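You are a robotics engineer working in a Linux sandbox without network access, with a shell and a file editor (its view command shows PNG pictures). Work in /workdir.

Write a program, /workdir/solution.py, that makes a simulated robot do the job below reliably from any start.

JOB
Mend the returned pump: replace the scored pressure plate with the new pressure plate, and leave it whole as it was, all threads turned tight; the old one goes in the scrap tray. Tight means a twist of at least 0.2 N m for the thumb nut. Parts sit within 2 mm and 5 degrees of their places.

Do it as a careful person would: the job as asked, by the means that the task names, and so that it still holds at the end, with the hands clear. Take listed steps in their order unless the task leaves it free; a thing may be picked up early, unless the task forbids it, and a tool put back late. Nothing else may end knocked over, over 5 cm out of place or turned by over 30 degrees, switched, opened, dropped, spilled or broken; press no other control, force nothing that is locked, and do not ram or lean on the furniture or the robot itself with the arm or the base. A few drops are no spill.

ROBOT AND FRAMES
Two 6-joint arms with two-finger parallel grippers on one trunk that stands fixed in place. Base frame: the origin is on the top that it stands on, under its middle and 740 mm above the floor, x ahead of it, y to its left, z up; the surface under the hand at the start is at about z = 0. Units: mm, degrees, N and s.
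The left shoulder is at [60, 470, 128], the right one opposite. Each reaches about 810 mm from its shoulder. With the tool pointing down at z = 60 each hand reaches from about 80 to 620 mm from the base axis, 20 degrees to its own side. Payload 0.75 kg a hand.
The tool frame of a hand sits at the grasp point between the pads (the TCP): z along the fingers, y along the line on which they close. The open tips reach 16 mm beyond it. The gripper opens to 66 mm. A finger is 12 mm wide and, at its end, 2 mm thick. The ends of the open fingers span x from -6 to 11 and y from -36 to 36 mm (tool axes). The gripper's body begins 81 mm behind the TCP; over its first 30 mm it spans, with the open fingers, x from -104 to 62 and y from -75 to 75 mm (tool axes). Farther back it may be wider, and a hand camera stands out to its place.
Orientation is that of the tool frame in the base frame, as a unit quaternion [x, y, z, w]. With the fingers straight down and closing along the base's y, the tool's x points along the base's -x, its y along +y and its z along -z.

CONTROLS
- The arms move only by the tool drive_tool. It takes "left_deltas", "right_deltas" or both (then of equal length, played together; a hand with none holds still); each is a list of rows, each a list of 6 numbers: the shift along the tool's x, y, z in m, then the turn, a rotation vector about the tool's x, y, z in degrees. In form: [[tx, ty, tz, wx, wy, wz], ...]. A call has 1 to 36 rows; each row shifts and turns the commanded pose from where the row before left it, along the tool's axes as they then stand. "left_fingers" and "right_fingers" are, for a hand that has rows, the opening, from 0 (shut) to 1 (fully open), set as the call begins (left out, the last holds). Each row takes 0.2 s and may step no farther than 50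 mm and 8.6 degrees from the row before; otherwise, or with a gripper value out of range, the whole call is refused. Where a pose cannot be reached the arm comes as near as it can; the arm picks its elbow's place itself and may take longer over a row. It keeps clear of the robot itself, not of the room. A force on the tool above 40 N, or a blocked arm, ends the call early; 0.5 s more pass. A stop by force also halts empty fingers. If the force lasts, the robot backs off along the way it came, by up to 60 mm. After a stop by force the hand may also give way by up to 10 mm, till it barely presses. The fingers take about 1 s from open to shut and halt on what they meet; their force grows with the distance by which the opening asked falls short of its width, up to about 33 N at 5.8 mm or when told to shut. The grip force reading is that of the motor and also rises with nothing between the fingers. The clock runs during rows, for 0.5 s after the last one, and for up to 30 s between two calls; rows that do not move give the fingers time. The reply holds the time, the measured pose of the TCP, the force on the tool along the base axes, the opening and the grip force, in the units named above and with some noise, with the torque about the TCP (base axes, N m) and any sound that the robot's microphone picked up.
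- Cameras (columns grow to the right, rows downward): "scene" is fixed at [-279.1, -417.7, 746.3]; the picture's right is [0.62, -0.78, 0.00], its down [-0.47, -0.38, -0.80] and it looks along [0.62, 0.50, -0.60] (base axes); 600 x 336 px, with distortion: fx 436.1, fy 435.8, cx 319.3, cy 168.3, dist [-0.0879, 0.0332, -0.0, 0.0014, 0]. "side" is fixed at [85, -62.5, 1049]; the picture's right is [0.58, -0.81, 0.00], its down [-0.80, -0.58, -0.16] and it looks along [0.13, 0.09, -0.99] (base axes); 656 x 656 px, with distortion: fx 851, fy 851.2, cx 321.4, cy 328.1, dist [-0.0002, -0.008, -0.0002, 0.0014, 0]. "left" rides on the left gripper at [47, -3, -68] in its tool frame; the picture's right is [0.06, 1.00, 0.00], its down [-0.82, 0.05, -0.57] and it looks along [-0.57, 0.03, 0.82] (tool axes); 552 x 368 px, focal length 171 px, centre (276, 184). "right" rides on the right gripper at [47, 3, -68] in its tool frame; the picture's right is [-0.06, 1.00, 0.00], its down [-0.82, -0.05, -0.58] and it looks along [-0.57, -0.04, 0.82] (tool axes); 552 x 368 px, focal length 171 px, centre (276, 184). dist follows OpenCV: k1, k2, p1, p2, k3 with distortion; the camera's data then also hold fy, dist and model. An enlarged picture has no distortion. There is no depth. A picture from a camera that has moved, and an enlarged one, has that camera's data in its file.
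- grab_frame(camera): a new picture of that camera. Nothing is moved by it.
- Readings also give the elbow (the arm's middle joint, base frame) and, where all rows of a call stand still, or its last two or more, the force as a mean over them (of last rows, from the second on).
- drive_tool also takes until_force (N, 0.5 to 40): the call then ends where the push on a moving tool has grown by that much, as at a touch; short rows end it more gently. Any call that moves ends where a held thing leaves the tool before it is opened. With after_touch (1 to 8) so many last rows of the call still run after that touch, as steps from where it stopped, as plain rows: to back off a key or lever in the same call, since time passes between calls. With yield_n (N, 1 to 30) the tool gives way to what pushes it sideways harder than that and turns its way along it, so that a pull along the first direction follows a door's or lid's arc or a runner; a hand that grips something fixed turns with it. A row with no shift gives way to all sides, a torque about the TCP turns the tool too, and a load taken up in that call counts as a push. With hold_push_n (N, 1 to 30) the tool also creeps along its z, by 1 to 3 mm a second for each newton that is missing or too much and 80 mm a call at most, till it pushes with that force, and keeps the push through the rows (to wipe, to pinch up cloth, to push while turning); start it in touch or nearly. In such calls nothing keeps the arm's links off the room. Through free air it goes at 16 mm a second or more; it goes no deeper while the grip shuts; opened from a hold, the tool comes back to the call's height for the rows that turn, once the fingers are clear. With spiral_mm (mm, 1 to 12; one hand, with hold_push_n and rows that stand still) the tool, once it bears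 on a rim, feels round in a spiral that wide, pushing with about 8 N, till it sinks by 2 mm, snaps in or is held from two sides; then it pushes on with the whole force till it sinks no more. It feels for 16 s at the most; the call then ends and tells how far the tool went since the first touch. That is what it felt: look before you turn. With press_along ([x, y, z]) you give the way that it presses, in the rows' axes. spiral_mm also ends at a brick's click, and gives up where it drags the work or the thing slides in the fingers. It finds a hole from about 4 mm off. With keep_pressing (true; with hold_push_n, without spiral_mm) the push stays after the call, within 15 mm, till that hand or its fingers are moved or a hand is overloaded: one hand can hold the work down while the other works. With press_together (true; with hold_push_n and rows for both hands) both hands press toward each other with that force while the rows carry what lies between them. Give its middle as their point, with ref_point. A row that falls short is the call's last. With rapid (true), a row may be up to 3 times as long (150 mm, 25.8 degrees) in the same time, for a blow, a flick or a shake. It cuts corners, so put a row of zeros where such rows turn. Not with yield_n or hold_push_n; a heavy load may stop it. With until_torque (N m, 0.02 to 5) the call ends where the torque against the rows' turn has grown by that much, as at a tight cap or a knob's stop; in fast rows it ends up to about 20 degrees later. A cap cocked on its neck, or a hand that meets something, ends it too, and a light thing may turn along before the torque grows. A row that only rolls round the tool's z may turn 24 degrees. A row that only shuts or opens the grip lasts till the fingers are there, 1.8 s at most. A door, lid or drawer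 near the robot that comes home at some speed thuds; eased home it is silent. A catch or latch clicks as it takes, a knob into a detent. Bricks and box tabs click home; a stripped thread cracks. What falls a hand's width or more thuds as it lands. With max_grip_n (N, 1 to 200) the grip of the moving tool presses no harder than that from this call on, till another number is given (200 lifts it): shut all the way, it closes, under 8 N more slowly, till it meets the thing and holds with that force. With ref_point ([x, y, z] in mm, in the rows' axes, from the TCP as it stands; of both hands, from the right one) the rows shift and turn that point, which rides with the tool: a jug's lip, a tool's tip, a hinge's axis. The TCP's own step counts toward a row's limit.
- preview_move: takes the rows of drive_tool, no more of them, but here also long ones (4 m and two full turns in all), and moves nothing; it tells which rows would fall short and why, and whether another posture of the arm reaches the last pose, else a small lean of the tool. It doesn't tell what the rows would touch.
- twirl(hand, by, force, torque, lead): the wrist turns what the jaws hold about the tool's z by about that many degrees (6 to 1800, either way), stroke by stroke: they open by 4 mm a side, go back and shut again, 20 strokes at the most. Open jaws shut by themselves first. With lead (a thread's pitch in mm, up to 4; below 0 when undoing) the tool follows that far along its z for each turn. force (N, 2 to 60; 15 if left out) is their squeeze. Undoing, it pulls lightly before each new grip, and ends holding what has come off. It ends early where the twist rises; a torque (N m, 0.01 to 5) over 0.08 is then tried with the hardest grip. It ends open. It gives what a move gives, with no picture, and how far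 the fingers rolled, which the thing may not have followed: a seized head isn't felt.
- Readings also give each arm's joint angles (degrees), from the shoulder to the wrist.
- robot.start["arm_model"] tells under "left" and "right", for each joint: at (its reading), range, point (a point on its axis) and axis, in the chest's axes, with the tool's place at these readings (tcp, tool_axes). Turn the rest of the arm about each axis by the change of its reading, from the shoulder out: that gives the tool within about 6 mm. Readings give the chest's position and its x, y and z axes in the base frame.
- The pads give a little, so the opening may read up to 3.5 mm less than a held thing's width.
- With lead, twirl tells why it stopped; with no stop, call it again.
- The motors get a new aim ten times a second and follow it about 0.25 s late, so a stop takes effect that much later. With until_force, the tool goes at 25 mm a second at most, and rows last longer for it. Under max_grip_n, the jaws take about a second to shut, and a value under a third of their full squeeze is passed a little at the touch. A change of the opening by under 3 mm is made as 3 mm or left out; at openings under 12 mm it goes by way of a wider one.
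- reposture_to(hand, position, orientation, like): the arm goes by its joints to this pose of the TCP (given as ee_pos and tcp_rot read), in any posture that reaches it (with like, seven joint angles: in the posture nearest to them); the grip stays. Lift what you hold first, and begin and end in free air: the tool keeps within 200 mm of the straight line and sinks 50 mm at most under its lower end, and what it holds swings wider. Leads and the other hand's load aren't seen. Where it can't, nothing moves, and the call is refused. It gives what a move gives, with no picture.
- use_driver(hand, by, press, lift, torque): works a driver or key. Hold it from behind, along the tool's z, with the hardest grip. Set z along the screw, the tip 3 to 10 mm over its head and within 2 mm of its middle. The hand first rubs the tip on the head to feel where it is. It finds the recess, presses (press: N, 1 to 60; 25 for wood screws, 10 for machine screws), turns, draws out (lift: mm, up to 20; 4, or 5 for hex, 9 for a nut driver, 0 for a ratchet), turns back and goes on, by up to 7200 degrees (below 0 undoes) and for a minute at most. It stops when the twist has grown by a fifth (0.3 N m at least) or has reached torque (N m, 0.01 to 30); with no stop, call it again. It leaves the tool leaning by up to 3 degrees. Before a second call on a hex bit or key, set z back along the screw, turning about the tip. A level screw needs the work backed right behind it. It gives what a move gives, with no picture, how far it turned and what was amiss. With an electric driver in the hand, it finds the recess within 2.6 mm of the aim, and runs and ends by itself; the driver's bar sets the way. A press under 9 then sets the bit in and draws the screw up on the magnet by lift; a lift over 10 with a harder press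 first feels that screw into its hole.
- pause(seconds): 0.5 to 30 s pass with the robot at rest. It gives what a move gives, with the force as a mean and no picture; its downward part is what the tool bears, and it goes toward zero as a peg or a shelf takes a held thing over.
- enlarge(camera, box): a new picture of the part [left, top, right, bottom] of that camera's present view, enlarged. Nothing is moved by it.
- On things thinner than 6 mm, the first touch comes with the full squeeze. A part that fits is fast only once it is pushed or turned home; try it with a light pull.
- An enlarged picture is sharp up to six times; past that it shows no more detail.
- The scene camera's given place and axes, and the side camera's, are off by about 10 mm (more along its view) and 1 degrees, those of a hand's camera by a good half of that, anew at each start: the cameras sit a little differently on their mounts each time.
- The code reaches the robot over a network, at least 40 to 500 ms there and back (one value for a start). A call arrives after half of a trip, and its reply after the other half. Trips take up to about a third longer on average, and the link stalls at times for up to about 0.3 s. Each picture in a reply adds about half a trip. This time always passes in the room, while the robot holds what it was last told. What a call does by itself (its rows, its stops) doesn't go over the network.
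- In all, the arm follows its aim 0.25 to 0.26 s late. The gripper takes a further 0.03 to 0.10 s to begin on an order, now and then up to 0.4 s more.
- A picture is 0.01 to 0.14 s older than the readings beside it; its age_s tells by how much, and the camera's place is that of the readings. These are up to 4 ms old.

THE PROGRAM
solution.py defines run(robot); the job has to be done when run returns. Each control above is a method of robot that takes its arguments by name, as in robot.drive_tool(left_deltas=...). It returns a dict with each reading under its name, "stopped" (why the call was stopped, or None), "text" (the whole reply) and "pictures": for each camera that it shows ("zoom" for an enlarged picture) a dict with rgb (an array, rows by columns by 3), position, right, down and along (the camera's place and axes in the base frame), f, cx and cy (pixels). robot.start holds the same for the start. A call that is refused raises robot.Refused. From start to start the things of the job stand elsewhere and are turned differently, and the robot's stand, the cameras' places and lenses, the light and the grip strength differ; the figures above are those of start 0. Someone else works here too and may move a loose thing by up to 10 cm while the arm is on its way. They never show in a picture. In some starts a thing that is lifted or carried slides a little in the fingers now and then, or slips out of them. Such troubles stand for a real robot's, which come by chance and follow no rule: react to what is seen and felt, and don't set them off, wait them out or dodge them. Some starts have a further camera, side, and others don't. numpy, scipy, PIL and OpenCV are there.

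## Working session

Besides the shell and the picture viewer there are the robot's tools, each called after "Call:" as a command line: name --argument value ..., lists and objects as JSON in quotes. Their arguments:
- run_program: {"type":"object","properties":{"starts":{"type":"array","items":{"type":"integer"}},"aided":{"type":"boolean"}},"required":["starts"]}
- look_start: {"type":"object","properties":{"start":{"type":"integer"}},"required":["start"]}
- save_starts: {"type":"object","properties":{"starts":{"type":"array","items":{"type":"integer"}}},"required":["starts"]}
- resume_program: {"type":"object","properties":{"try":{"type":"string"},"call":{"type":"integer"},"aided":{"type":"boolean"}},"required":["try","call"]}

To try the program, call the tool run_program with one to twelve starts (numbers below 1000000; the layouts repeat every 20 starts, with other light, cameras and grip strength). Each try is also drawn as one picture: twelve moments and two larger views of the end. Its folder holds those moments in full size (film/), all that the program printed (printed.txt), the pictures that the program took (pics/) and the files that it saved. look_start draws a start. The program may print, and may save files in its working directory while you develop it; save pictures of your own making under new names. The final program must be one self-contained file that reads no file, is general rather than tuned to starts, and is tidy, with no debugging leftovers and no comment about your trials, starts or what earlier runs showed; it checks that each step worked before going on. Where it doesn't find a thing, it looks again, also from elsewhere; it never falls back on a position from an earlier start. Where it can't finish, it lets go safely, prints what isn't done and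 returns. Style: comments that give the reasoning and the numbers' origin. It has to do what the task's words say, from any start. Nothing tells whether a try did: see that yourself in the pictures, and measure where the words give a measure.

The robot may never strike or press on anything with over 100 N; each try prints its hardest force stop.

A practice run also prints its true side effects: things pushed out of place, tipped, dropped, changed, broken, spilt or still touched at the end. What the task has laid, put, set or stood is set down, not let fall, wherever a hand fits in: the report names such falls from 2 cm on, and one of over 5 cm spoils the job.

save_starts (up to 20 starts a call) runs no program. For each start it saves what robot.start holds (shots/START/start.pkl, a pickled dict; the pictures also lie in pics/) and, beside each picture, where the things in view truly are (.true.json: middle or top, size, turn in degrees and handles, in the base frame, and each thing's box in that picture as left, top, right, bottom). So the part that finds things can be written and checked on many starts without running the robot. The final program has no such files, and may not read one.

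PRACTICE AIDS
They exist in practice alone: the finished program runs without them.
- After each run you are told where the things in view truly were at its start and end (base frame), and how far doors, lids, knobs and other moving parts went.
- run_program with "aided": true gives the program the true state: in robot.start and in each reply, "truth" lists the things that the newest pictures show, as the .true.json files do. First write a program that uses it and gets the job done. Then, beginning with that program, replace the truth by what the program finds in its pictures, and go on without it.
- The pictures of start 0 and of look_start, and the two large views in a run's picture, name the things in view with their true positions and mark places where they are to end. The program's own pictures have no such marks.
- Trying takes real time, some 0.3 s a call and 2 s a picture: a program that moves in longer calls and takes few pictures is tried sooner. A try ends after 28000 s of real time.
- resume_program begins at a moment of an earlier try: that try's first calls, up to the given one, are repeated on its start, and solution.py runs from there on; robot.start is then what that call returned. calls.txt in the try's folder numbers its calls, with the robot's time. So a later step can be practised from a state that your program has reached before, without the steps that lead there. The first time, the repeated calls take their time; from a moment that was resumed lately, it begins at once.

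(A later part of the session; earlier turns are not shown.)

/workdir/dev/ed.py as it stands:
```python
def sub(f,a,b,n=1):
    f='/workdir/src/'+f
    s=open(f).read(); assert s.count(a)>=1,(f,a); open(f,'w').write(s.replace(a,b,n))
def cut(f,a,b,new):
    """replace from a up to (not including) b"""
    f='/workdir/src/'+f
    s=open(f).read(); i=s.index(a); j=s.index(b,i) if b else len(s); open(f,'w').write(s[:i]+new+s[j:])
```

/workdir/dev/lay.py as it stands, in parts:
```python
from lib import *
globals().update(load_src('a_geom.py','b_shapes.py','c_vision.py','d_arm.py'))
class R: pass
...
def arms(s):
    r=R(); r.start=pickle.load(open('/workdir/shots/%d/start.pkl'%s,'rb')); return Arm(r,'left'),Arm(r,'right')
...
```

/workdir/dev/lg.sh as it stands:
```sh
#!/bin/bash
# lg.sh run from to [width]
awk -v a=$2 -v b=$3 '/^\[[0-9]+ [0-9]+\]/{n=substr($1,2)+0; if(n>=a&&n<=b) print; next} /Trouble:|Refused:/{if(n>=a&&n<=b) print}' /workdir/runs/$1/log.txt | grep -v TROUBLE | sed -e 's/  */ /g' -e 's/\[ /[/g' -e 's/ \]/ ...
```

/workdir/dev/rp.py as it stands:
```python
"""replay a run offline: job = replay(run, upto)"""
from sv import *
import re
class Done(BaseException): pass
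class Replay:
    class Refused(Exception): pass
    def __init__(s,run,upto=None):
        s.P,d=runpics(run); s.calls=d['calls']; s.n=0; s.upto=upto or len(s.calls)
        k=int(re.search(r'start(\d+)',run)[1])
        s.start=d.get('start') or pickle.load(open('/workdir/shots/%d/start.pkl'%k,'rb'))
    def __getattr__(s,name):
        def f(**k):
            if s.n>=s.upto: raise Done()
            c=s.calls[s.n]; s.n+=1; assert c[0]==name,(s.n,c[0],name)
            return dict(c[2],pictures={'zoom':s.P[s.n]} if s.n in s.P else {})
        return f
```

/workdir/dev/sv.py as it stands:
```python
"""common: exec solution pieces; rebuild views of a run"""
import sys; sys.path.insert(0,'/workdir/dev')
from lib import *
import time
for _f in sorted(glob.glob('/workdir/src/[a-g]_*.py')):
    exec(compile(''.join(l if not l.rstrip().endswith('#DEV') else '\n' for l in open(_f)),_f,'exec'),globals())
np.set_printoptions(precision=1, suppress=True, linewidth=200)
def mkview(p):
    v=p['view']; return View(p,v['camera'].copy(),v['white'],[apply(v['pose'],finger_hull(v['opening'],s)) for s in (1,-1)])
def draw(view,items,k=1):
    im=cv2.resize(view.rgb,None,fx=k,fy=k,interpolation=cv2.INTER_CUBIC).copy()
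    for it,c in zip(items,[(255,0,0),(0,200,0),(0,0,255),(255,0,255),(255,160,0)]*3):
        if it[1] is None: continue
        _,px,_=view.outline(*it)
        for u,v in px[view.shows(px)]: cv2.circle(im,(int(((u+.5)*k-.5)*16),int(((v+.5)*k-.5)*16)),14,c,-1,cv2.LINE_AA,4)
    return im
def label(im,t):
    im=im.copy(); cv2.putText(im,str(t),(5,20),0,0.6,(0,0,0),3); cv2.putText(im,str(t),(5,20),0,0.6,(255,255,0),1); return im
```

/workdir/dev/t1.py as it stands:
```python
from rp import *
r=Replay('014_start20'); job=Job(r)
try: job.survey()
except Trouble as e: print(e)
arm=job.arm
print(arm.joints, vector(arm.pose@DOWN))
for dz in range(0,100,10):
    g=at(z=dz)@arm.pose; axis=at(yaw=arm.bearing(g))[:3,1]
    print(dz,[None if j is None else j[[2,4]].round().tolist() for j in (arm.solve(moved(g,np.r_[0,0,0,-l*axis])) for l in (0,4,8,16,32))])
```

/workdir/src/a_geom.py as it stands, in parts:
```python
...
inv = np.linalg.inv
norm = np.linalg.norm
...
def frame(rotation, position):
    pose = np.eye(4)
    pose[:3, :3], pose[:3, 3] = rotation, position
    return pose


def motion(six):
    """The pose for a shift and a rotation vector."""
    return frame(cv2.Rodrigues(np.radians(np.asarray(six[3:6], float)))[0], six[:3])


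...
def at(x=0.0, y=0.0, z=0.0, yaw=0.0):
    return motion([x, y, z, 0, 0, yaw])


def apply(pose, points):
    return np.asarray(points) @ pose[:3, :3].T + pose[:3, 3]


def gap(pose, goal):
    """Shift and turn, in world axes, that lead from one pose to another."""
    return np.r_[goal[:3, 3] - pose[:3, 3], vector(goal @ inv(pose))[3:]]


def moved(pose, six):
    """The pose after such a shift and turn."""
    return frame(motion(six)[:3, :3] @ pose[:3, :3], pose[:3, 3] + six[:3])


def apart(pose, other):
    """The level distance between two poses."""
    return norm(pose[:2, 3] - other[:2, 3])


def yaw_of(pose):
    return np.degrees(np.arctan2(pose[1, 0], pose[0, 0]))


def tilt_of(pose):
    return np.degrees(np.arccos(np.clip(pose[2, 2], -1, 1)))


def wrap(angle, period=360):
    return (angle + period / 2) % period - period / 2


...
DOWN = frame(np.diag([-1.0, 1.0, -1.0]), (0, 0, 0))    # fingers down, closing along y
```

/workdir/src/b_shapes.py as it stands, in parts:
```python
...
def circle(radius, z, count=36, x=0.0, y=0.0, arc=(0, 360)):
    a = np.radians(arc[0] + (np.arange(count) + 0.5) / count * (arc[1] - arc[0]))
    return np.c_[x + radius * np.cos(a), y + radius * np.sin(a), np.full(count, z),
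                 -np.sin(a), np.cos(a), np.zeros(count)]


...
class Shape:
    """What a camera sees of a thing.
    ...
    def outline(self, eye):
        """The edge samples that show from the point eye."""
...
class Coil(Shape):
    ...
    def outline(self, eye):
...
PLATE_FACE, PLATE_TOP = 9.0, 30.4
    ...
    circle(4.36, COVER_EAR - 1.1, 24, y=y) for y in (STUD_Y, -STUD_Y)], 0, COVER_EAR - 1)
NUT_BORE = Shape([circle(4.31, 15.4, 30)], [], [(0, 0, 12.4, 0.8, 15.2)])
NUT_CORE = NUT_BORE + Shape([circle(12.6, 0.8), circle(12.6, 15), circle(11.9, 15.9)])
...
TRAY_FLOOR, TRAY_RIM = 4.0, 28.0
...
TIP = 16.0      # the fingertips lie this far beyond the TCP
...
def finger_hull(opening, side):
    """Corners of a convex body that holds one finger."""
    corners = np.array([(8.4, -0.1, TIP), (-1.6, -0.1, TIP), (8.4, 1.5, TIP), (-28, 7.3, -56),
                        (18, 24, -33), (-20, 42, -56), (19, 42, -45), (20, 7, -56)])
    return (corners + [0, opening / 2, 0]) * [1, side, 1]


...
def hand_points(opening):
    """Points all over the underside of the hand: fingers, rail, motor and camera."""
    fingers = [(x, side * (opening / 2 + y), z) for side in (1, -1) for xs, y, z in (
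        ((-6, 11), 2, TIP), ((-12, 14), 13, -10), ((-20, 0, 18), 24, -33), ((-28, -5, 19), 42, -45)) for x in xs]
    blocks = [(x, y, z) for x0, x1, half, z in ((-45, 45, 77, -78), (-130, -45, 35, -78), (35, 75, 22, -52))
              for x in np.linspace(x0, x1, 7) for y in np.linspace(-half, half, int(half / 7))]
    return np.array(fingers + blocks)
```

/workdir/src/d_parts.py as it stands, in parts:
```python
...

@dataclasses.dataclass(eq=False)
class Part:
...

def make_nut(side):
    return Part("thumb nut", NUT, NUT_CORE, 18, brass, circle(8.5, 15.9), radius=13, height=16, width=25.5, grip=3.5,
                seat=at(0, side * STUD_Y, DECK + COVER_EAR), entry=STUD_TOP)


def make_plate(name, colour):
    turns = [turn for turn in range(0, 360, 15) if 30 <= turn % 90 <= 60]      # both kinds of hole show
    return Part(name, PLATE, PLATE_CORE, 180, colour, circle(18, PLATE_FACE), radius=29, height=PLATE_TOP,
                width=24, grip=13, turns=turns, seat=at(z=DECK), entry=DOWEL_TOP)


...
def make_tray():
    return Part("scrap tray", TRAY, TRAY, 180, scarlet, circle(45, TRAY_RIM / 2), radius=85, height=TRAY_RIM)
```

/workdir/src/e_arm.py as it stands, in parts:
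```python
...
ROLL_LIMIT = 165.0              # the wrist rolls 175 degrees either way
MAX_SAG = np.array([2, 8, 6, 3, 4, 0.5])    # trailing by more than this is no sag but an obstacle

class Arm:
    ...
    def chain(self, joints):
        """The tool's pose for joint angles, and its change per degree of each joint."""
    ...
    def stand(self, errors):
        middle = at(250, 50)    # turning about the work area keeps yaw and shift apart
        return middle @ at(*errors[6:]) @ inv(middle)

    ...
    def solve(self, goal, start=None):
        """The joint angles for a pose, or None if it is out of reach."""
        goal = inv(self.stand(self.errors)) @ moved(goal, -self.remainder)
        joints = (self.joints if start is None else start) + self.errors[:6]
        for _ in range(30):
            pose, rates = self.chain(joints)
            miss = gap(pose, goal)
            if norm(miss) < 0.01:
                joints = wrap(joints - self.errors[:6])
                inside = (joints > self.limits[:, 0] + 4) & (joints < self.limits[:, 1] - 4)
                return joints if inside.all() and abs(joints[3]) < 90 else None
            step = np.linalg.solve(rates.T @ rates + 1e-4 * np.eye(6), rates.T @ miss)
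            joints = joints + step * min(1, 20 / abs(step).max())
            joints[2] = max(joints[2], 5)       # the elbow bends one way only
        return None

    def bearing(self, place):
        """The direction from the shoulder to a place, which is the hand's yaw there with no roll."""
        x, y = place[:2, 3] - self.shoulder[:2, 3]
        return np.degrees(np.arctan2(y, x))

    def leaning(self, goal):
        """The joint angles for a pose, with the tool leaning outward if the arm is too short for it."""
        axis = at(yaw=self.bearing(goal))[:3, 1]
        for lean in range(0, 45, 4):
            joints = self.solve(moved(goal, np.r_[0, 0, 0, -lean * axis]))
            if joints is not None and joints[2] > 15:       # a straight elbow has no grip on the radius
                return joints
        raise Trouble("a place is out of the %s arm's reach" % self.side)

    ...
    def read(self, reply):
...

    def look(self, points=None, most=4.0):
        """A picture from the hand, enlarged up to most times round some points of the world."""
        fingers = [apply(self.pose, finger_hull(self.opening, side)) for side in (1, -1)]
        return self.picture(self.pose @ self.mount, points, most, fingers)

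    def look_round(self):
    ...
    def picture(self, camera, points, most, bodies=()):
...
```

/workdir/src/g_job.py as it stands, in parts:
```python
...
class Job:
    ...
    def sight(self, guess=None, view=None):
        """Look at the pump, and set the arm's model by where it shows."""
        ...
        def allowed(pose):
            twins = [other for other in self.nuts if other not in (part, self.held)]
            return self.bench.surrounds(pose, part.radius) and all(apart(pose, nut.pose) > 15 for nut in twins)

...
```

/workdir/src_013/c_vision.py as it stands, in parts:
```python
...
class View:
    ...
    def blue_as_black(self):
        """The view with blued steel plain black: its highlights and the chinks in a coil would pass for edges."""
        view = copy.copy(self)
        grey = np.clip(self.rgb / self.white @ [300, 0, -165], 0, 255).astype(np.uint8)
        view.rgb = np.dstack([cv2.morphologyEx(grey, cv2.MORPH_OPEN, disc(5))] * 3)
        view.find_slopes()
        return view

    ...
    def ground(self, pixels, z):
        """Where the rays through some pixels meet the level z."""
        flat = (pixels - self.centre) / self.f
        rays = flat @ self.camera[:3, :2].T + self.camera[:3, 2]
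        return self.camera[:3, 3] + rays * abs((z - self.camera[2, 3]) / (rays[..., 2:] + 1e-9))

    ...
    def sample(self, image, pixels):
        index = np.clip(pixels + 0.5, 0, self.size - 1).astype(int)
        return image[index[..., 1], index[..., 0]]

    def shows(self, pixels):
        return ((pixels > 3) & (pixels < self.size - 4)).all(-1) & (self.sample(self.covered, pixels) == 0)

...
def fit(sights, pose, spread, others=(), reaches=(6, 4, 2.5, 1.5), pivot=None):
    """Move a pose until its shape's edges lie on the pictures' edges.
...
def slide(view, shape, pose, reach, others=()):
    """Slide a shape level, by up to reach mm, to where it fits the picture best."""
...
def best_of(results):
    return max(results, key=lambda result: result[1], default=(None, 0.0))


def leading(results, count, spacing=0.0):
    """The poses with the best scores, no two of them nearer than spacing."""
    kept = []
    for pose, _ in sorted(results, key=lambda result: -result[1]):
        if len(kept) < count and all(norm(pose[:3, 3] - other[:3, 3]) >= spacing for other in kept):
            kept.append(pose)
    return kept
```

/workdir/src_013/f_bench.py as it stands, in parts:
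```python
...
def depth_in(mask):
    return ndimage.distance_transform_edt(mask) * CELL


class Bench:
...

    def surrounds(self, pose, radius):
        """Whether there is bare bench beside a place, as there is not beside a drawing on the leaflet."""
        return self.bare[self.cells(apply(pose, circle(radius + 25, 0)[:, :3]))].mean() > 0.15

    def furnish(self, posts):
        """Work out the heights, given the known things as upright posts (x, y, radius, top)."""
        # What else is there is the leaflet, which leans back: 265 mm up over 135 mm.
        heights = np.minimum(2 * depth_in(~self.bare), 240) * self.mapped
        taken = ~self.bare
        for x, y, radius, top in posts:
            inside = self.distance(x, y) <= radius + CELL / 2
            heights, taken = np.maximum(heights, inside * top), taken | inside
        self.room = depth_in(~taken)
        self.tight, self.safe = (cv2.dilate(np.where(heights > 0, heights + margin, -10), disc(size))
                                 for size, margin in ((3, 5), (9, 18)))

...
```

```bash
cd /workdir/dev; cat >> t1.py <<'E'
g=moved(at(z=20)@arm.pose,np.r_[0,0,0,-16*axis])
goal = inv(arm.stand(arm.errors)) @ moved(g, -arm.remainder); joints=arm.joints+arm.errors[:6]
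for _ in range(12):
    pose, rates = arm.chain(joints); miss = gap(pose, goal)
    step = np.linalg.solve(rates.T @ rates + 1e-4 * np.eye(6), rates.T @ miss)
    print(joints,'%.4f'%norm(miss),step); joints = joints + step * min(1, 20 / abs(step).max())
print(arm.limits.T, np.linalg.det(goal[:3,:3]))
E
python3 t1.py | tail -15
```

```text
90 [None, None, None, [33.0, 87.0], [67.0, 54.0]]
[ 63.3  52.6  11.1   0.1 105.4 -10.9] 25.6125 [  -0.    84.7 -175.2    0.1   86.4   -0.1]
[ 63.3  62.3  -8.9   0.1 115.3 -10.9] 27.7786 [ -0.   16.1 -38.4   0.1   6.8  -0.1]
[ 63.3  70.7 -28.9   0.1 118.8 -10.9] 19.4139 [-0.   1.4 -4.9  0.  -4.  -0. ]
[ 63.3  72.1 -33.8   0.2 114.8 -10.9] 1.5708 [ 0.   0.1  0.2 -0.  -0.3  0. ]
[ 63.3  72.2 -33.6   0.2 114.5 -10.9] 0.0030 [-0. -0.  0.  0. -0. -0.]
[ 63.3  72.2 -33.6   0.2 114.5 -10.9] 0.0000 [-0. -0.  0.  0. -0.  0.]
[ 63.3  72.2 -33.6   0.2 114.5 -10.9] 0.0000 [-0. -0.  0.  0.  0.  0.]
[ 63.3  72.2 -33.6   0.2 114.5 -10.9] 0.0000 [-0. -0.  0. -0. -0. -0.]
[ 63.3  72.2 -33.6   0.2 114.5 -10.9] 0.0000 [ 0. -0. -0.  0.  0. -0.]
[ 63.3  72.2 -33.6   0.2 114.5 -10.9] 0.0000 [ 0.  0. -0. -0.  0.  0.]
[ 63.3  72.2 -33.6   0.2 114.5 -10.9] 0.0000 [ 0.  0. -0.  0. -0. -0.]
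[ 63.3  72.2 -33.6   0.2 114.5 -10.9] 0.0000 [-0. -0.  0. -0. -0. -0.]
[[-175. -104.    2. -175. -105. -175.]
 [ 175.   70.  178.  175.  126.  175.]] 0.9999999999999998
```

```bash
cd /workdir/dev; python3 - <<'E'
from ed import *
sub('e_arm.py','''            joints[2] = max(joints[2], 5)       # the elbow bends one way only
''','')
sub('e_arm.py','''        for _ in range(30):
            pose, rates = self.chain(joints)
''','''        for _ in range(30):
            joints[2] = max(joints[2], STRETCHED + 3)
            pose, rates = self.chain(joints)
''')
sub('e_arm.py','joints[2] > 15:       #','joints[2] > STRETCHED + 14:       #')
sub('e_arm.py','''MAX_SAG =''','''STRETCHED = 15.0                # the elbow's reading at the arm's full length
MAX_SAG =''')
E
cat > t1.py <<'E'
from rp import *
r=Replay('014_start20'); job=Job(r); arm=job.arms[0]
print([(e,round(np.linalg.det(arm.chain(np.array([50,30,e,0,90,0.]))[1]),1)) for e in (10,12,14,15,16,18)])
for z in (30,130,150,210,260):
    for R in range(620,400,-5):
        j=arm.solve(at(60+R,470,z)@DOWN)
        if j is not None and j[2]>29: print(z,R,j); break
E
python3 t1.py; ./lg.sh 014_start23 294 312 150;  ./lg.sh 014_start31 288 300 150
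```

```text
[(10, np.float64(-4.2)), (12, np.float64(2.6)), (14, np.float64(9.6)), (15, np.float64(13.2)), (16, np.float64(16.9)), (18, np.float64(24.4))]
30 585 [-0.  57.5 34.2  0.  88.3 -0.1]
130 560 [-0.  48.3 32.8  0.  98.9 -0. ]
150 555 [ -0.   47.6  30.2   0.  102.2  -0. ]
210 525 [ -0.   40.2  32.2   0.  107.6  -0. ]
260 495 [ -0.   34.6  32.2   0.  113.3  -0. ]
296 measure scored plate 296 0.71 23.3 [-0.1 0.4 -0.1 0.1 -0.1 0.] [0.2 -0.2 29.4 0.2 -0.4 60.2] T:[-0.6 3.3 -0.2] z34 y-96 t0
296 travel right [359.3 -219.9 133.4] 0 level 60
298 check scrap tray 298 0.46 [-7.3 -4.5 -1.8 0.2 0.3 91.2] T:[-29.6 0.7 -1.8] z14 y-90 t0
300 measure scored plate 300 0.74 23.3 [-0.1 0 0 -0.1 0.1 -0.1] [0.3 -0.2 29.3 0.3 -0.4 60.4] T:[-0.2 0.9 -0.9] z45 y-151 t1
301 settle 3 True 1 [-1.4 -1.3 -6.9] -> [-0.8 0 -0.7 -0.1 0.6 -0.]
303 lower 3 [-0.4 0.2 5.3 0 0.5 0.1] [-0.1 0.6 -1.6]
304 lower 3 [0.3 0.1 3.8 -0.1 0.2 -0.1] [-0.2 -0.6 5.7]
305 lower 3 [0.4 0.1 3.7 0.4 -0.4 -0.2] [-1.8 -1.6 15.8]
310 check scored plate 310 0.74 [-0.2 -0.4 -0.2 -0.1 0.3 0.5] T:[-0.2 0.5 -1.3] z19 y-150 t0
311 check scrap tray 311 0.55 [6.8 -1.2 -3.2 -0.1 0.6 -0.1] T:[-20.7 -0.6 -4.9] z14 y-90 t0
311 ===== new plate pump
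311 travel right [230 -430 280.] 0 level 0
290 measure scored plate 290 0.65 23.4 [0.2 -0.4 0 -0.1 -0.2 -1.] [-0.4 -0.1 29.7 0.2 -0.6 -59.4] T:[-0.5 -0.1 -0.2] z30 y27 t0
290 travel right [253.9 -112.4 133.7] 1 level 80
292 check scrap tray 292 0.23 [13.9 -10.7 -2.6 0 0.2 9.8] T:[-14.4 4.1 -2.6] z14 y-90 t0
292 travel right [254 -112.5 200.] 0 level 0
294 spot scrap tray [(294, 0, 0)]
294 travel right [254 -112.5 200.] 90 level 0
296 spot scrap tray [(296, 0.56, [283, -127, -3, 92])]
296 travel right [283.3 -126.8 133.7] 1 level 0
298 check scrap tray 298 0.92 [-2 -0.9 -2 -0.3 0.3 0.6] T:[-1 -1 -2.] z14 y-90 t0
300 measure scored plate 300 0.67 23.4 [-0.1 0 -0.1 0 0 1.1] [-0.4 -0.1 29.8 0.3 -0.5 -60.4] T:[-0.8 0 -0.6] z42 y-32 t0
```

```bash
cd /workdir/runs; for d in 013* 014*; do grep -m1 'check scrap' $d/log.txt | sed -e "s/.*tray [0-9]*/$d/" -e 's/  */ /g' | cut -c1-80; done; grep -h 'spot scrap' 014_start23/log.txt 014_start31/log.txt | cut -c1-420; grep -h errors 014_start23/log.txt 014_start31/log.txt
```

```text
013_start1 0.77 [-9. 4.2 -0.8 -0. 0.2 -0.2] T:[-5.2 -0.6 -0.8] z14 y-90 t0
013_start10 0.93 [10.8 -5.3 -4. 0.8 0.5 89.1] T:[ 1.4 1.4 -4.1] z14 y-90 t0
013_start11 0.91 [-3.2 -1.1 -2.5 0. 0.4 0.3] T:[-1.2 -1.9 -2.5] z14 y-90 t0
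013_start12 0.92 [ 2.6 3.7 0.1 -0.1 -0.2 -0.7] T:[1.6 1. 0.1] z14 y-55 t0
013_start14 0.92 [-1.9 -2.4 -1.3 0.1 0.1 -0. ] T:[ 0.8 0. -1.3] z14 y-90 t0
013_start15 0.92 [-2.9 0.1 -0.5 0.1 0.1 -0.3] T:[ 1.9 1.1 -0.5] z14 y-90 t0
013_start2 0.92 [-2.8 0.1 -0.3 0. -0. -0.1] T:[-0.1 0. -0.3] z14 y-90 t0
013_start3 0.93 [-1.4 1.7 -2.1 0. 0.1 -0. ] T:[-0.1 -0.3 -2.1] z14 y-90 t0
013_start4 0.92 [ 0.3 -0.4 -2.3 0. 0. 0.1] T:[ 0.7 -0.5 -2.3] z14 y-90 t0
013_start5 0.91 [ 1. 0.6 0.5 0.1 -0.2 -0.1] T:[0.9 2.2 0.5] z14 y-7 t0
013_start7 0.92 [-2.7 0.6 -1.4 0.1 -0.3 0.1] T:[ 0.3 -1.1 -1.4] z14 y-90 t0
014_start18 0.84 [ 4.7 -14.3 -0.5 -0.1 0.3 -1.2] T:[ 2.8 0.2 -0.5] z14 y-90 t0
014_start19 0.92 [ 2.8 0.7 -0.9 0.3 -0. -0.2] T:[ 1. 0.5 -0.9] z14 y-123 t0
014_start21 0.93 [ 3.6 -2.3 -1.4 -0.1 0.4 -0.6] T:[ 0.4 -0.3 -1.4] z14 y-90 t0
014_start22 0.92 [-2.4 1.1 -0.9 -0.1 0.1 -0.2] T:[ 0.7 0.2 -0.9] z14 y-90 t0
014_start23 0.46 [-7.3 -4.5 -1.8 0.2 0.3 91.2] T:[-29.6 0.7 -1.8] z14 y-90 t0
014_start24 0.92 [-1.9 -0.5 -2.3 0. 0. 0.2] T:[-1.5 -1.3 -2.3] z14 y-90 t0
014_start25 0.93 [ 0.7 0.1 -0.7 -0.1 -0. -0.4] T:[-0. 0.1 -0.7] z14 y-7 t0
014_start27 0.92 [-0. 0.6 -0.5 0. 0.1 -0.2] T:[ 0.8 0.3 -0.5] z14 y-90 t0
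014_start29 0.66 [-6.7 -0.6 -2.6 -0.2 0.3 -0.1] T:[-4.4 -0.9 -2.6] z14 y-90 t0
014_start31 0.23 [ 13.9 -10.7 -2.6 -0. 0.2 9.8] T:[-14.4 4.1 -2.6] z14 y-90 t0
[33 66] spot scrap tray [(7, 0.0, 0.0), (9, 0.0, 0.0), (16, 0.83, [381.0, -225.0, -4.0, 90.0]), (18, 0.91, [359.0, -220.0, 16.0, -1.0]), (21, 0.0, 0.0), (23, 0.84, [384.0, -215.0, -8.0, 91.0]), (25, 0.0, 0.0), (29, 0.37, [374.0, -212.0, -8.0, -97.0]), (31, 0.0, 0.0), (33, 0.72, [383.0, -199.0, -6.0, 91.0])]
[33 67] spot scrap tray [(7, 0.67, [282.0, -112.0, -9.0, 93.0]), (9, 0.73, [276.0, -110.0, -8.0, 92.0]), (16, 0.71, [282.0, -128.0, -7.0, 91.0]), (18, 0.88, [285.0, -127.0, -7.0, 92.0]), (21, 0.0, 0.0), (23, 0.74, [281.0, -120.0, -3.0, 92.0]), (25, 0.0, 0.0), (29, 0.62, [268.0, -110.0, -9.0, 92.0]), (31, 0.0, 0.0), (33, 0.88, [254.0, -113.0, 11.0, -178.0])]
[294 554] spot scrap tray [(294, 0.0, 0.0)]
[296 560] spot scrap tray [(296, 0.56, [283.0, -127.0, -3.0, 92.0])]
[25 40] errors right [ 0.   0.5 -0.5 -1.1 -1.5 -2.1 -0.2 16.  -0.   0.5]
[33 66] errors left [-0.  -0.1 -0.2  1.2 -1.2 -1.1  8.2 16.5  0.2  0.5]
[25 44] errors right [ 0.1  0.1  0.1 -1.9 -1.4 -2.9 -5.2 15.2 -0.1  2.7]
[33 67] errors left [-0.   0.4 -0.3 -0.3 -1.  -2.5  0.3 11.1  1.1  2.2]
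```

```bash
cd /workdir/dev; python3 - <<'E'
from ed import *
sub('e_arm.py','STRETCHED = 15.0 ','STRETCHED = 11.3 ')
sub('e_arm.py','STRETCHED + 3)','STRETCHED + 5)')
sub('e_arm.py','STRETCHED + 14:','STRETCHED + 17:')
E
cat > drops.py <<'E'
import pickle,glob,numpy as np,sys,re
for f in sorted(g for a in sys.argv[1:] for g in glob.glob('/workdir/runs/%s*/calls.pkl'%a)):
    try: C=pickle.load(open(f,'rb'))['calls']
    except Exception: continue
    L=open(f.replace('calls.pkl','log.txt')).read()
    for i,c in enumerate(C):
        s=c[2].get('stopped') or ''
        if 'left the tool' in s:
            side='right' if 'right hand' in s else 'left'
            st=[m for m in re.findall(r'\[(\d+) \d+\] ===== (.*)',L) if int(m[0])<=i]; name=st[-1][1] if st else '? ? ?'
            w=name.split()[:-1]
            prev=[x for x in C[:i] if side+'_ee_pos' in x[2]][-1][2][side+'_ee_pos']
            T=[]
            for x in C[i:i+14]:
                T=[(t['centre'],round(t['tilt'])) for t in x[2].get('truth') or [] if w[0] in t['name'] and w[-1] in t['name'] and 'centre' in t] or T
                if T and x[0]=='enlarge': break
            P=[t['centre'][:2] for x in C[:30] for t in x[2].get('truth') or [] if t['name']=='pump cover'][:1]
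            print(f.split('/')[3],i+1,name,s[11:18],'of',len(c[1][side+'_deltas']),'from',np.round(prev),'at',np.round(c[2][side+'_ee_pos']),'pump',P,'->',T)
E
python3 drops.py 00 01
```

```text
013_start1 276 new plate pump row 9 ( of 18 from [ 147. -198.   47.] at [174. -88.  74.] pump [[315.0, 50.0]] -> [([160.0, -128.0, 15.0], 0)]
013_start12 439 thumb nut pump row 8 ( of 36 from [234. 211.  36.] at [234. 212. 112.] pump [[265.0, 50.0]] -> [([176.0, 183.0, 8.0], 0), ([208.0, 317.0, 8.0], 180)]
013_start4 243 scored plate tray row 10  of 26 from [207.  13.  45.] at [261. -16.  89.] pump [[315.0, 150.0]] -> [([232.0, -2.0, 15.0], 0)]
013_start7 129 thumb nut bench row 12  of 17 from [222. 271. 175.] at [223. 271.  68.] pump [[265.0, 100.0]] -> [([168.0, 220.0, 8.0], 0), ([234.0, 264.0, 8.0], 0)]
014_start25 225 backing ring bench row 1 ( of 5 from [158. 256.  36.] at [158. 256.  34.] pump [[215.0, 100.0]] -> [([153.0, 256.0, 4.0], 0)]
014_start26 234 plate spring bench row 11  of 17 from [294. -33. 158.] at [298. -34.  83.] pump [[165.0, 0.0]] -> [([290.0, -41.0, 7.0], 0)]
014_start26 276 scored plate tray row 8 ( of 30 from [165.   1.  99.] at [165.   0. 173.] pump [[165.0, 0.0]] -> [([167.0, -9.0, 87.0], 12)]
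```

```bash
cd /workdir/runs; for s in 18 22 24 27; do echo start $s; grep -E '\] (tighten|turn) ' 014_start$s/log.txt | awk '/tighten/{if(!f)printf "f%s o%s: ",$6,$5; printf "%s ",$7*100; f=1; next} {if(f)print ""; f=0}'; echo; done; python3 - <<'E'
import pickle
C=pickle.load(open('/workdir/runs/014_start26/calls.pkl','rb'))['calls']
print([t for t in C[280][2].get('truth') or C[279][2].get('truth') or C[281][2].get('truth') if 'scored' in t['name']])
for s in (18,22,24,27,31,19):
    C=pickle.load(open('/workdir/runs/014_start%d/calls.pkl'%s,'rb'))['calls']
    print(s,max(c[2].get('left_grip_force',0) for c in C),end='; ')
E
grep -h '\] spot [tbps][hlac]' 01[34]*/log.txt | grep -v 'scrap' | sed 's/.*spot //' | cut -c1-70 | grep -v ' 0.0, 0.0' | head -20
```

```text
start 18
f0.02 o25.1: 21 15 13 10 
f0.02 o25.1: 29 19 
f0.02 o24.9: 14 6 
f0.02 o25.1: 18 22 13 
f0.02 o25.1: 25 20 16 
f0.02 o24.9: 31 22 
start 22
f0.02 o24.6: 27 20 17 
f0.02 o24.9: 27 23 21 16 
start 24
f0.02 o24.7: 28 16 
f0.02 o25.0: 26 17 
start 27
f0.02 o24.9: 8 14 10 5 
f0.02 o24.9: 28 18 
f0.02 o24.3: 17 23 22 23 23 22 10 
f0.02 o24.6: 13 10 21 26 29 35 
[{'name': 'scored pressure plate', 'centre': [167.0, -9.0, 87.0], 'size': [57.0, 57.0, 30.0], 'yaw': -94.0, 'tilt': 12, 'foot_top_z': [66.0, 108.0]}]
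18 33.8; 22 33.7; 24 33.7; 27 33.8; 31 33.7; 19 33.8; scored plate [(241, 0.82, [176.0, 68.0, -2.0, 88.0])]
thumb nut [(446, 0.8, [216.0, 335.0, -2.0, 2.0])]
scored plate [(237, 0.78, [177.0, 41.0, -2.0, 85.0])]
scored plate [(250, 0.79, [220.0, -12.0, -1.0, 77.0])]
thumb nut [(136, 0.81, [218.0, 272.0, -3.0, 6.0])]
thumb nut [(543, 0.72, [219.0, 221.0, -1.0, 1.0])]
scored plate [(282, 0.81, [154.0, -70.0, 1.0, -6.0])]
scored plate [(274, 0.85, [114.0, -36.0, 0.0, -67.0])]
backing ring [(229, 0.73, [164.0, 263.0, -1.0, 0.0])]
plate spring [(238, 0.96, [309.0, -45.0, -2.0, 75.0])]
scored plate [(280, 0.21, [198.0, -18.0, 10.0, 7.0])]
scored plate [(282, 0.22, [187.0, -3.0, 11.0, 17.0])]
scored plate [(285, 0.24, [184.0, -14.0, 11.0, -55.0])]
scored plate [(290, 0.29, [197.0, -34.0, 4.0, 25.0])]
scored plate [(295, 0.31, [190.0, -36.0, 13.0, 0.0])]
scored plate [(300, 0.26, [216.0, 39.0, 1.0, -32.0])]
scored plate [(302, 0.3, [192.0, 44.0, 13.0, 86.0])]
scored plate [(318, 0.3, [203.0, -12.0, 20.0, -22.0])]
scored plate [(320, 0.29, [188.0, -3.0, 12.0, -68.0])]
scored plate [(323, 0.25, [185.0, -13.0, 11.0, 63.0])]
```

```bash
cd /workdir/dev; cp -r ../src ../src_014; python3 - <<'E'
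from ed import *
sub('a_geom.py','''def wrap(''','''def heading_of(pose):
    """The direction in which a pose is tilted."""
    return np.degrees(np.arctan2(pose[1, 2], pose[0, 2]))


def leant(heading, tilt):
    return motion(np.r_[0, 0, 0, tilt * at(yaw=heading)[:3, 1]])


def wrap(''')
sub('a_geom.py','''def apart(''','''def carried(pose, old, new):
    """A pose taken along with a round thing that went from old to new."""
    return new @ at(yaw=-yaw_of(inv(old) @ new)) @ inv(old) @ pose


def apart(''')
sub('b_shapes.py','''NUT_BORE = Shape([circle(4.31, 15.4, 30)], [], [(0, 0, 12.4, 0.8, 15.2)])''',
'''NUT_BORE = Shape([circle(4.31, 0.6, 30), circle(4.31, 15.4, 30)], [(0, 0, 12.9, 0.8, 15)], [(0, 0, 12.4, 0.8, 15.2)])''')
sub('b_shapes.py','''    return np.array(fingers + blocks)''','''    wrist = [circle(radius, z, 16)[:, :3] for radius, z in ((75, -115), (50, -160), (50, -210))]
    return np.vstack([fingers, blocks] + wrist)''')
sub('b_shapes.py','''Points all over the underside of the hand: fingers, rail, motor and camera.''','''Points all over the hand: fingers, rail, motor, camera and wrist.''')
cut('d_parts.py','@dataclasses.dataclass','def make_nut','''LEAN = 38.0     # the hand can lean this far before its motor or camera nears the bench


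@dataclasses.dataclass(eq=False)
class Part:
    """A loose thing. Its frame has the origin in the middle of its foot."""
    name: str
    shape: Shape
    core: Shape             # the edges that look the same however it is turned
    period: float           # the turn after which it looks the same; 0 if it is round
    colour: object
    face: np.ndarray        # where that colour shows
    radius: float
    height: float
    width: float = 0.0      # where the fingers take it
    grip: float = 0.0       # the fingertips' height over its foot
    turns: tuple = tuple(range(0, 360, 15))     # the yaws that the hand may have to it
    lies: tuple = (90,)     # the tilts at which it rests when it has fallen over
    rim: tuple = None       # height and width of where it is taken when it lies on its face
    seat: np.ndarray = None     # its place in the pump's frame
    entry: float = 0.0      # the height at which its foot meets the stud, boss or dowels
    pose: np.ndarray = None     # where it was last seen
    lost: bool = False
    fitted: bool = False

    def box(self, pose, margin):
        reach = self.radius + margin
        return apply(pose, np.vstack([circle(reach, z, 12)[:, :3] for z in (0, self.height)]))

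    def middle(self, pose):
        return at(*apply(pose, (0, 0, self.height / 2)))

    def lowest(self, pose):
        """The height of its lowest point."""
        sine = np.sin(np.radians(tilt_of(pose)))
        return min([pose[2, 3]] + [apply(pose, (x, y, z))[2] - radius * sine
                                   for x, y, radius, bottom, top, *_ in self.core.solids for z in (bottom, top)])

    def laid(self, turned, x=0.0, y=0.0, level=0.0):
        """Its pose, turned like another, with its middle over x, y and its lowest point at a level."""
        pose = frame(turned[:3, :3], (x, y, 0)) @ at(z=-self.height / 2)
        return at(z=level - self.lowest(pose)) @ pose

    # -- taking it

    def waist(self, pose):
        """The height and the width of the part of it that the fingers close on."""
        return self.rim if self.rim and tilt_of(pose) > 110 else ((self.grip - 3 + self.height) / 2, self.width)

    def grasp(self, pose, yaw):
        """The tool's pose for taking it along its axis with the hand at that yaw."""
        return pose @ at(z=self.grip + TIP, yaw=yaw - yaw_of(pose)) @ DOWN

    def grasps(self, pose):
        """All the tool's poses for taking it. Tilted, it can also be taken across its level diameter."""
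        tilt, waist = tilt_of(pose), at(*apply(pose, (0, 0, self.waist(pose)[0])))
        headings = range(0, 360, 30) if tilt > 165 else [heading_of(pose)] * int(tilt > 15)
        # The pads' middle is 3 mm off the tool's axis, and they go 3 mm past the waist.
        return [self.grasp(pose, yaw_of(pose) + turn) for turn in self.turns if tilt < LEAN] + [
            waist @ leant(heading, lean) @ at(z=TIP - 3, yaw=heading + half) @ DOWN @ at(x=-3)
            for heading in headings for lean in np.linspace(0, min(tilt, LEAN), 4) for half in (0, 180)]

    # -- seeing it

    def turned(self, pose, count=24):
        """The turns of a pose that a search has to try."""
        angular = self.period and self.core is self.shape
        return [pose @ at(yaw=yaw) for yaw in np.arange(count) * self.period / count] if angular else [pose]

    def plain(self, view):
        return view.blue_as_black() if self.colour is blued else view

    def spin(self, view, pose, turn, others):
        """The pose turned, by up to turn degrees, so that most of its holes, ears or flutes fit."""
        turn = min(turn, self.period / 2)
        poses = [pose @ at(yaw=yaw) for yaw in np.arange(-turn, turn, 2)]
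        return max(poses, key=lambda pose: slide(view, self.shape, pose, 0.3, others)[1]
                   * len(view.outline(self.shape, pose, others)[0]))

    def locate(self, view, guesses, reach, others=(), tilt=1.0, turn=90, tries=3):
        """Its pose within reach mm of one of the guesses, and how well that fits."""
        view = self.plain(view)
        slid = [slide(view, self.core, pose, reach, others) for guess in guesses for pose in self.turned(guess)]
        spread, results = [3, 3, 3, tilt, tilt, 3 * bool(self.period)], []
        for pose in leading(slid, tries, reach / 6):
            pose, _ = fit([(view, self.core)], pose, spread, others, (4, 3))
            if self.core is not self.shape:
                pose = self.spin(view, pose, turn, others)
            pose, share = fit([(view, self.shape)], pose, spread, others, (3, 2, 1.5))
            _, pixels, _ = view.outline(Shape([self.face]), pose, others)
            pixels = pixels[view.shows(pixels)]
            if len(pixels) > 8 and view.sample(self.colour(*view.tints), pixels).mean() > 0.5:
                results.append((pose, share))
        return best_of(results)

    def search(self, view, levels, tilt, allowed, others=()):
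        """Its likeliest pose anywhere in a picture, resting on one of some levels at about that tilt."""
        marks = view.rough & ndimage.binary_dilation(self.colour(*view.tints)) & (view.covered == 0)
        yaw = at(yaw=0 if self.pose is None else yaw_of(self.pose))
        lies = [leant(heading, tilt) @ yaw for heading in range(0, 360, 360 // int(1 + 15 * np.sin(np.radians(tilt))))]
        plain, slid = self.plain(view), []
        for level in levels:
            spots = view.ground(np.argwhere(marks)[:, ::-1], level + self.height / 2)
            cells, counts = np.unique(np.round(spots[allowed(spots), :2] / 40) * 40, axis=0, return_counts=True)
            slid += [slide(plain, self.core, pose, max(30, self.radius * 0.8)) for x, y in cells[counts > 8]
                     for lie in lies for pose in self.turned(self.laid(lie, x, y, level), 2 if tilt else 12)]
        found = leading([result for result in slid if allowed(self.middle(result[0])[:3, 3])], 3, self.radius / 2)
        return best_of([self.close_in(view, pose, 8 if tilt else 1, others) for pose in found])

    def close_in(self, view, pose, tilt, others):
        """Its pose from a rough one, which is least sure along the line of sight."""
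        ray = self.middle(pose)[:3, 3] - view.camera[:3, 3]
        guesses = [at(*(depth * ray / norm(ray))) @ pose for depth in (-10, -5, 0, 5, 10)]
        pose, share = self.locate(view, guesses, 10, others, tilt, tries=1)
        return self.locate(view, [pose], 3, others, tilt, turn=10, tries=1) if share else (pose, share)


''')
sub('d_parts.py','turns=turns, seat','turns=turns, lies=(130, 180), rim=(PLATE_FACE / 2, 58),\n                seat')
sub('d_parts.py','radius=85, height=TRAY_RIM)','radius=85, height=TRAY_RIM)')
# arm
sub('e_arm.py','''    def look(self, points=None, most=4.0):
        """A picture from the hand, enlarged up to most times round some points of the world."""
        fingers = [apply(self.pose, finger_hull(self.opening, side)) for side in (1, -1)]
        return self.picture(self.pose @ self.mount, points, most, fingers)
''','''    def look(self, points, most=4.0, tool=None):
        """A picture from the hand, enlarged up to most times round some points; tool is its pose among these."""
        tool = self.pose if tool is None else tool
        fingers = [apply(tool, finger_hull(self.opening, side)) for side in (1, -1)]
        return self.picture(tool @ self.mount, points, most, fingers)
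''')
sub('e_arm.py','''        axis = at(yaw=self.bearing(goal))[:3, 1]
        for lean in range(0, 45, 4):
            joints = self.solve(moved(goal, np.r_[0, 0, 0, -lean * axis]))
''','''        for lean in range(0, 45, 4):
            joints = self.solve(frame((leant(self.bearing(goal), -lean) @ goal)[:3, :3], goal[:3, 3]))
''')
cut('f_bench.py','    def surrounds(','    def furnish(','''    def borders(self, reach):
        """A test for points that have bare bench within reach, as a drawing on the leaflet has not."""
        near = (depth_in(~self.bare) < reach) & (abs(self.x - 250) < 330) & (abs(self.y) < 600)
        return lambda points: near[self.cells(points)]

''')
E
grep -n 'surrounds\|\.search(' ../src/g_job.py; ls *.py | tr '\n' ' '
```

```text
116:        pose, share = make_top().search(view, DECK, lambda pose: self.bench.surrounds(pose, 100))
143:            return self.bench.surrounds(pose, part.radius) and all(apart(pose, nut.pose) > 15 for nut in twins)
145:        results = [part.search(view, 0, allowed) for view in views]
drops.py ed.py lay.py lib.py m_in.py m_in2.py m_in3.py mkdata.py pm0.py rp.py sm.py st.py sv.py t1.py t2.py t3.py t4.py t5.py t6.py t7.py t_loc.py t_pl.py t_sp.py t_spr.py t_spr2.py t_spr3.py t_spr4.py t_spr5.py t_spr6.py t_spr7.py util.py vis0.py 
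```

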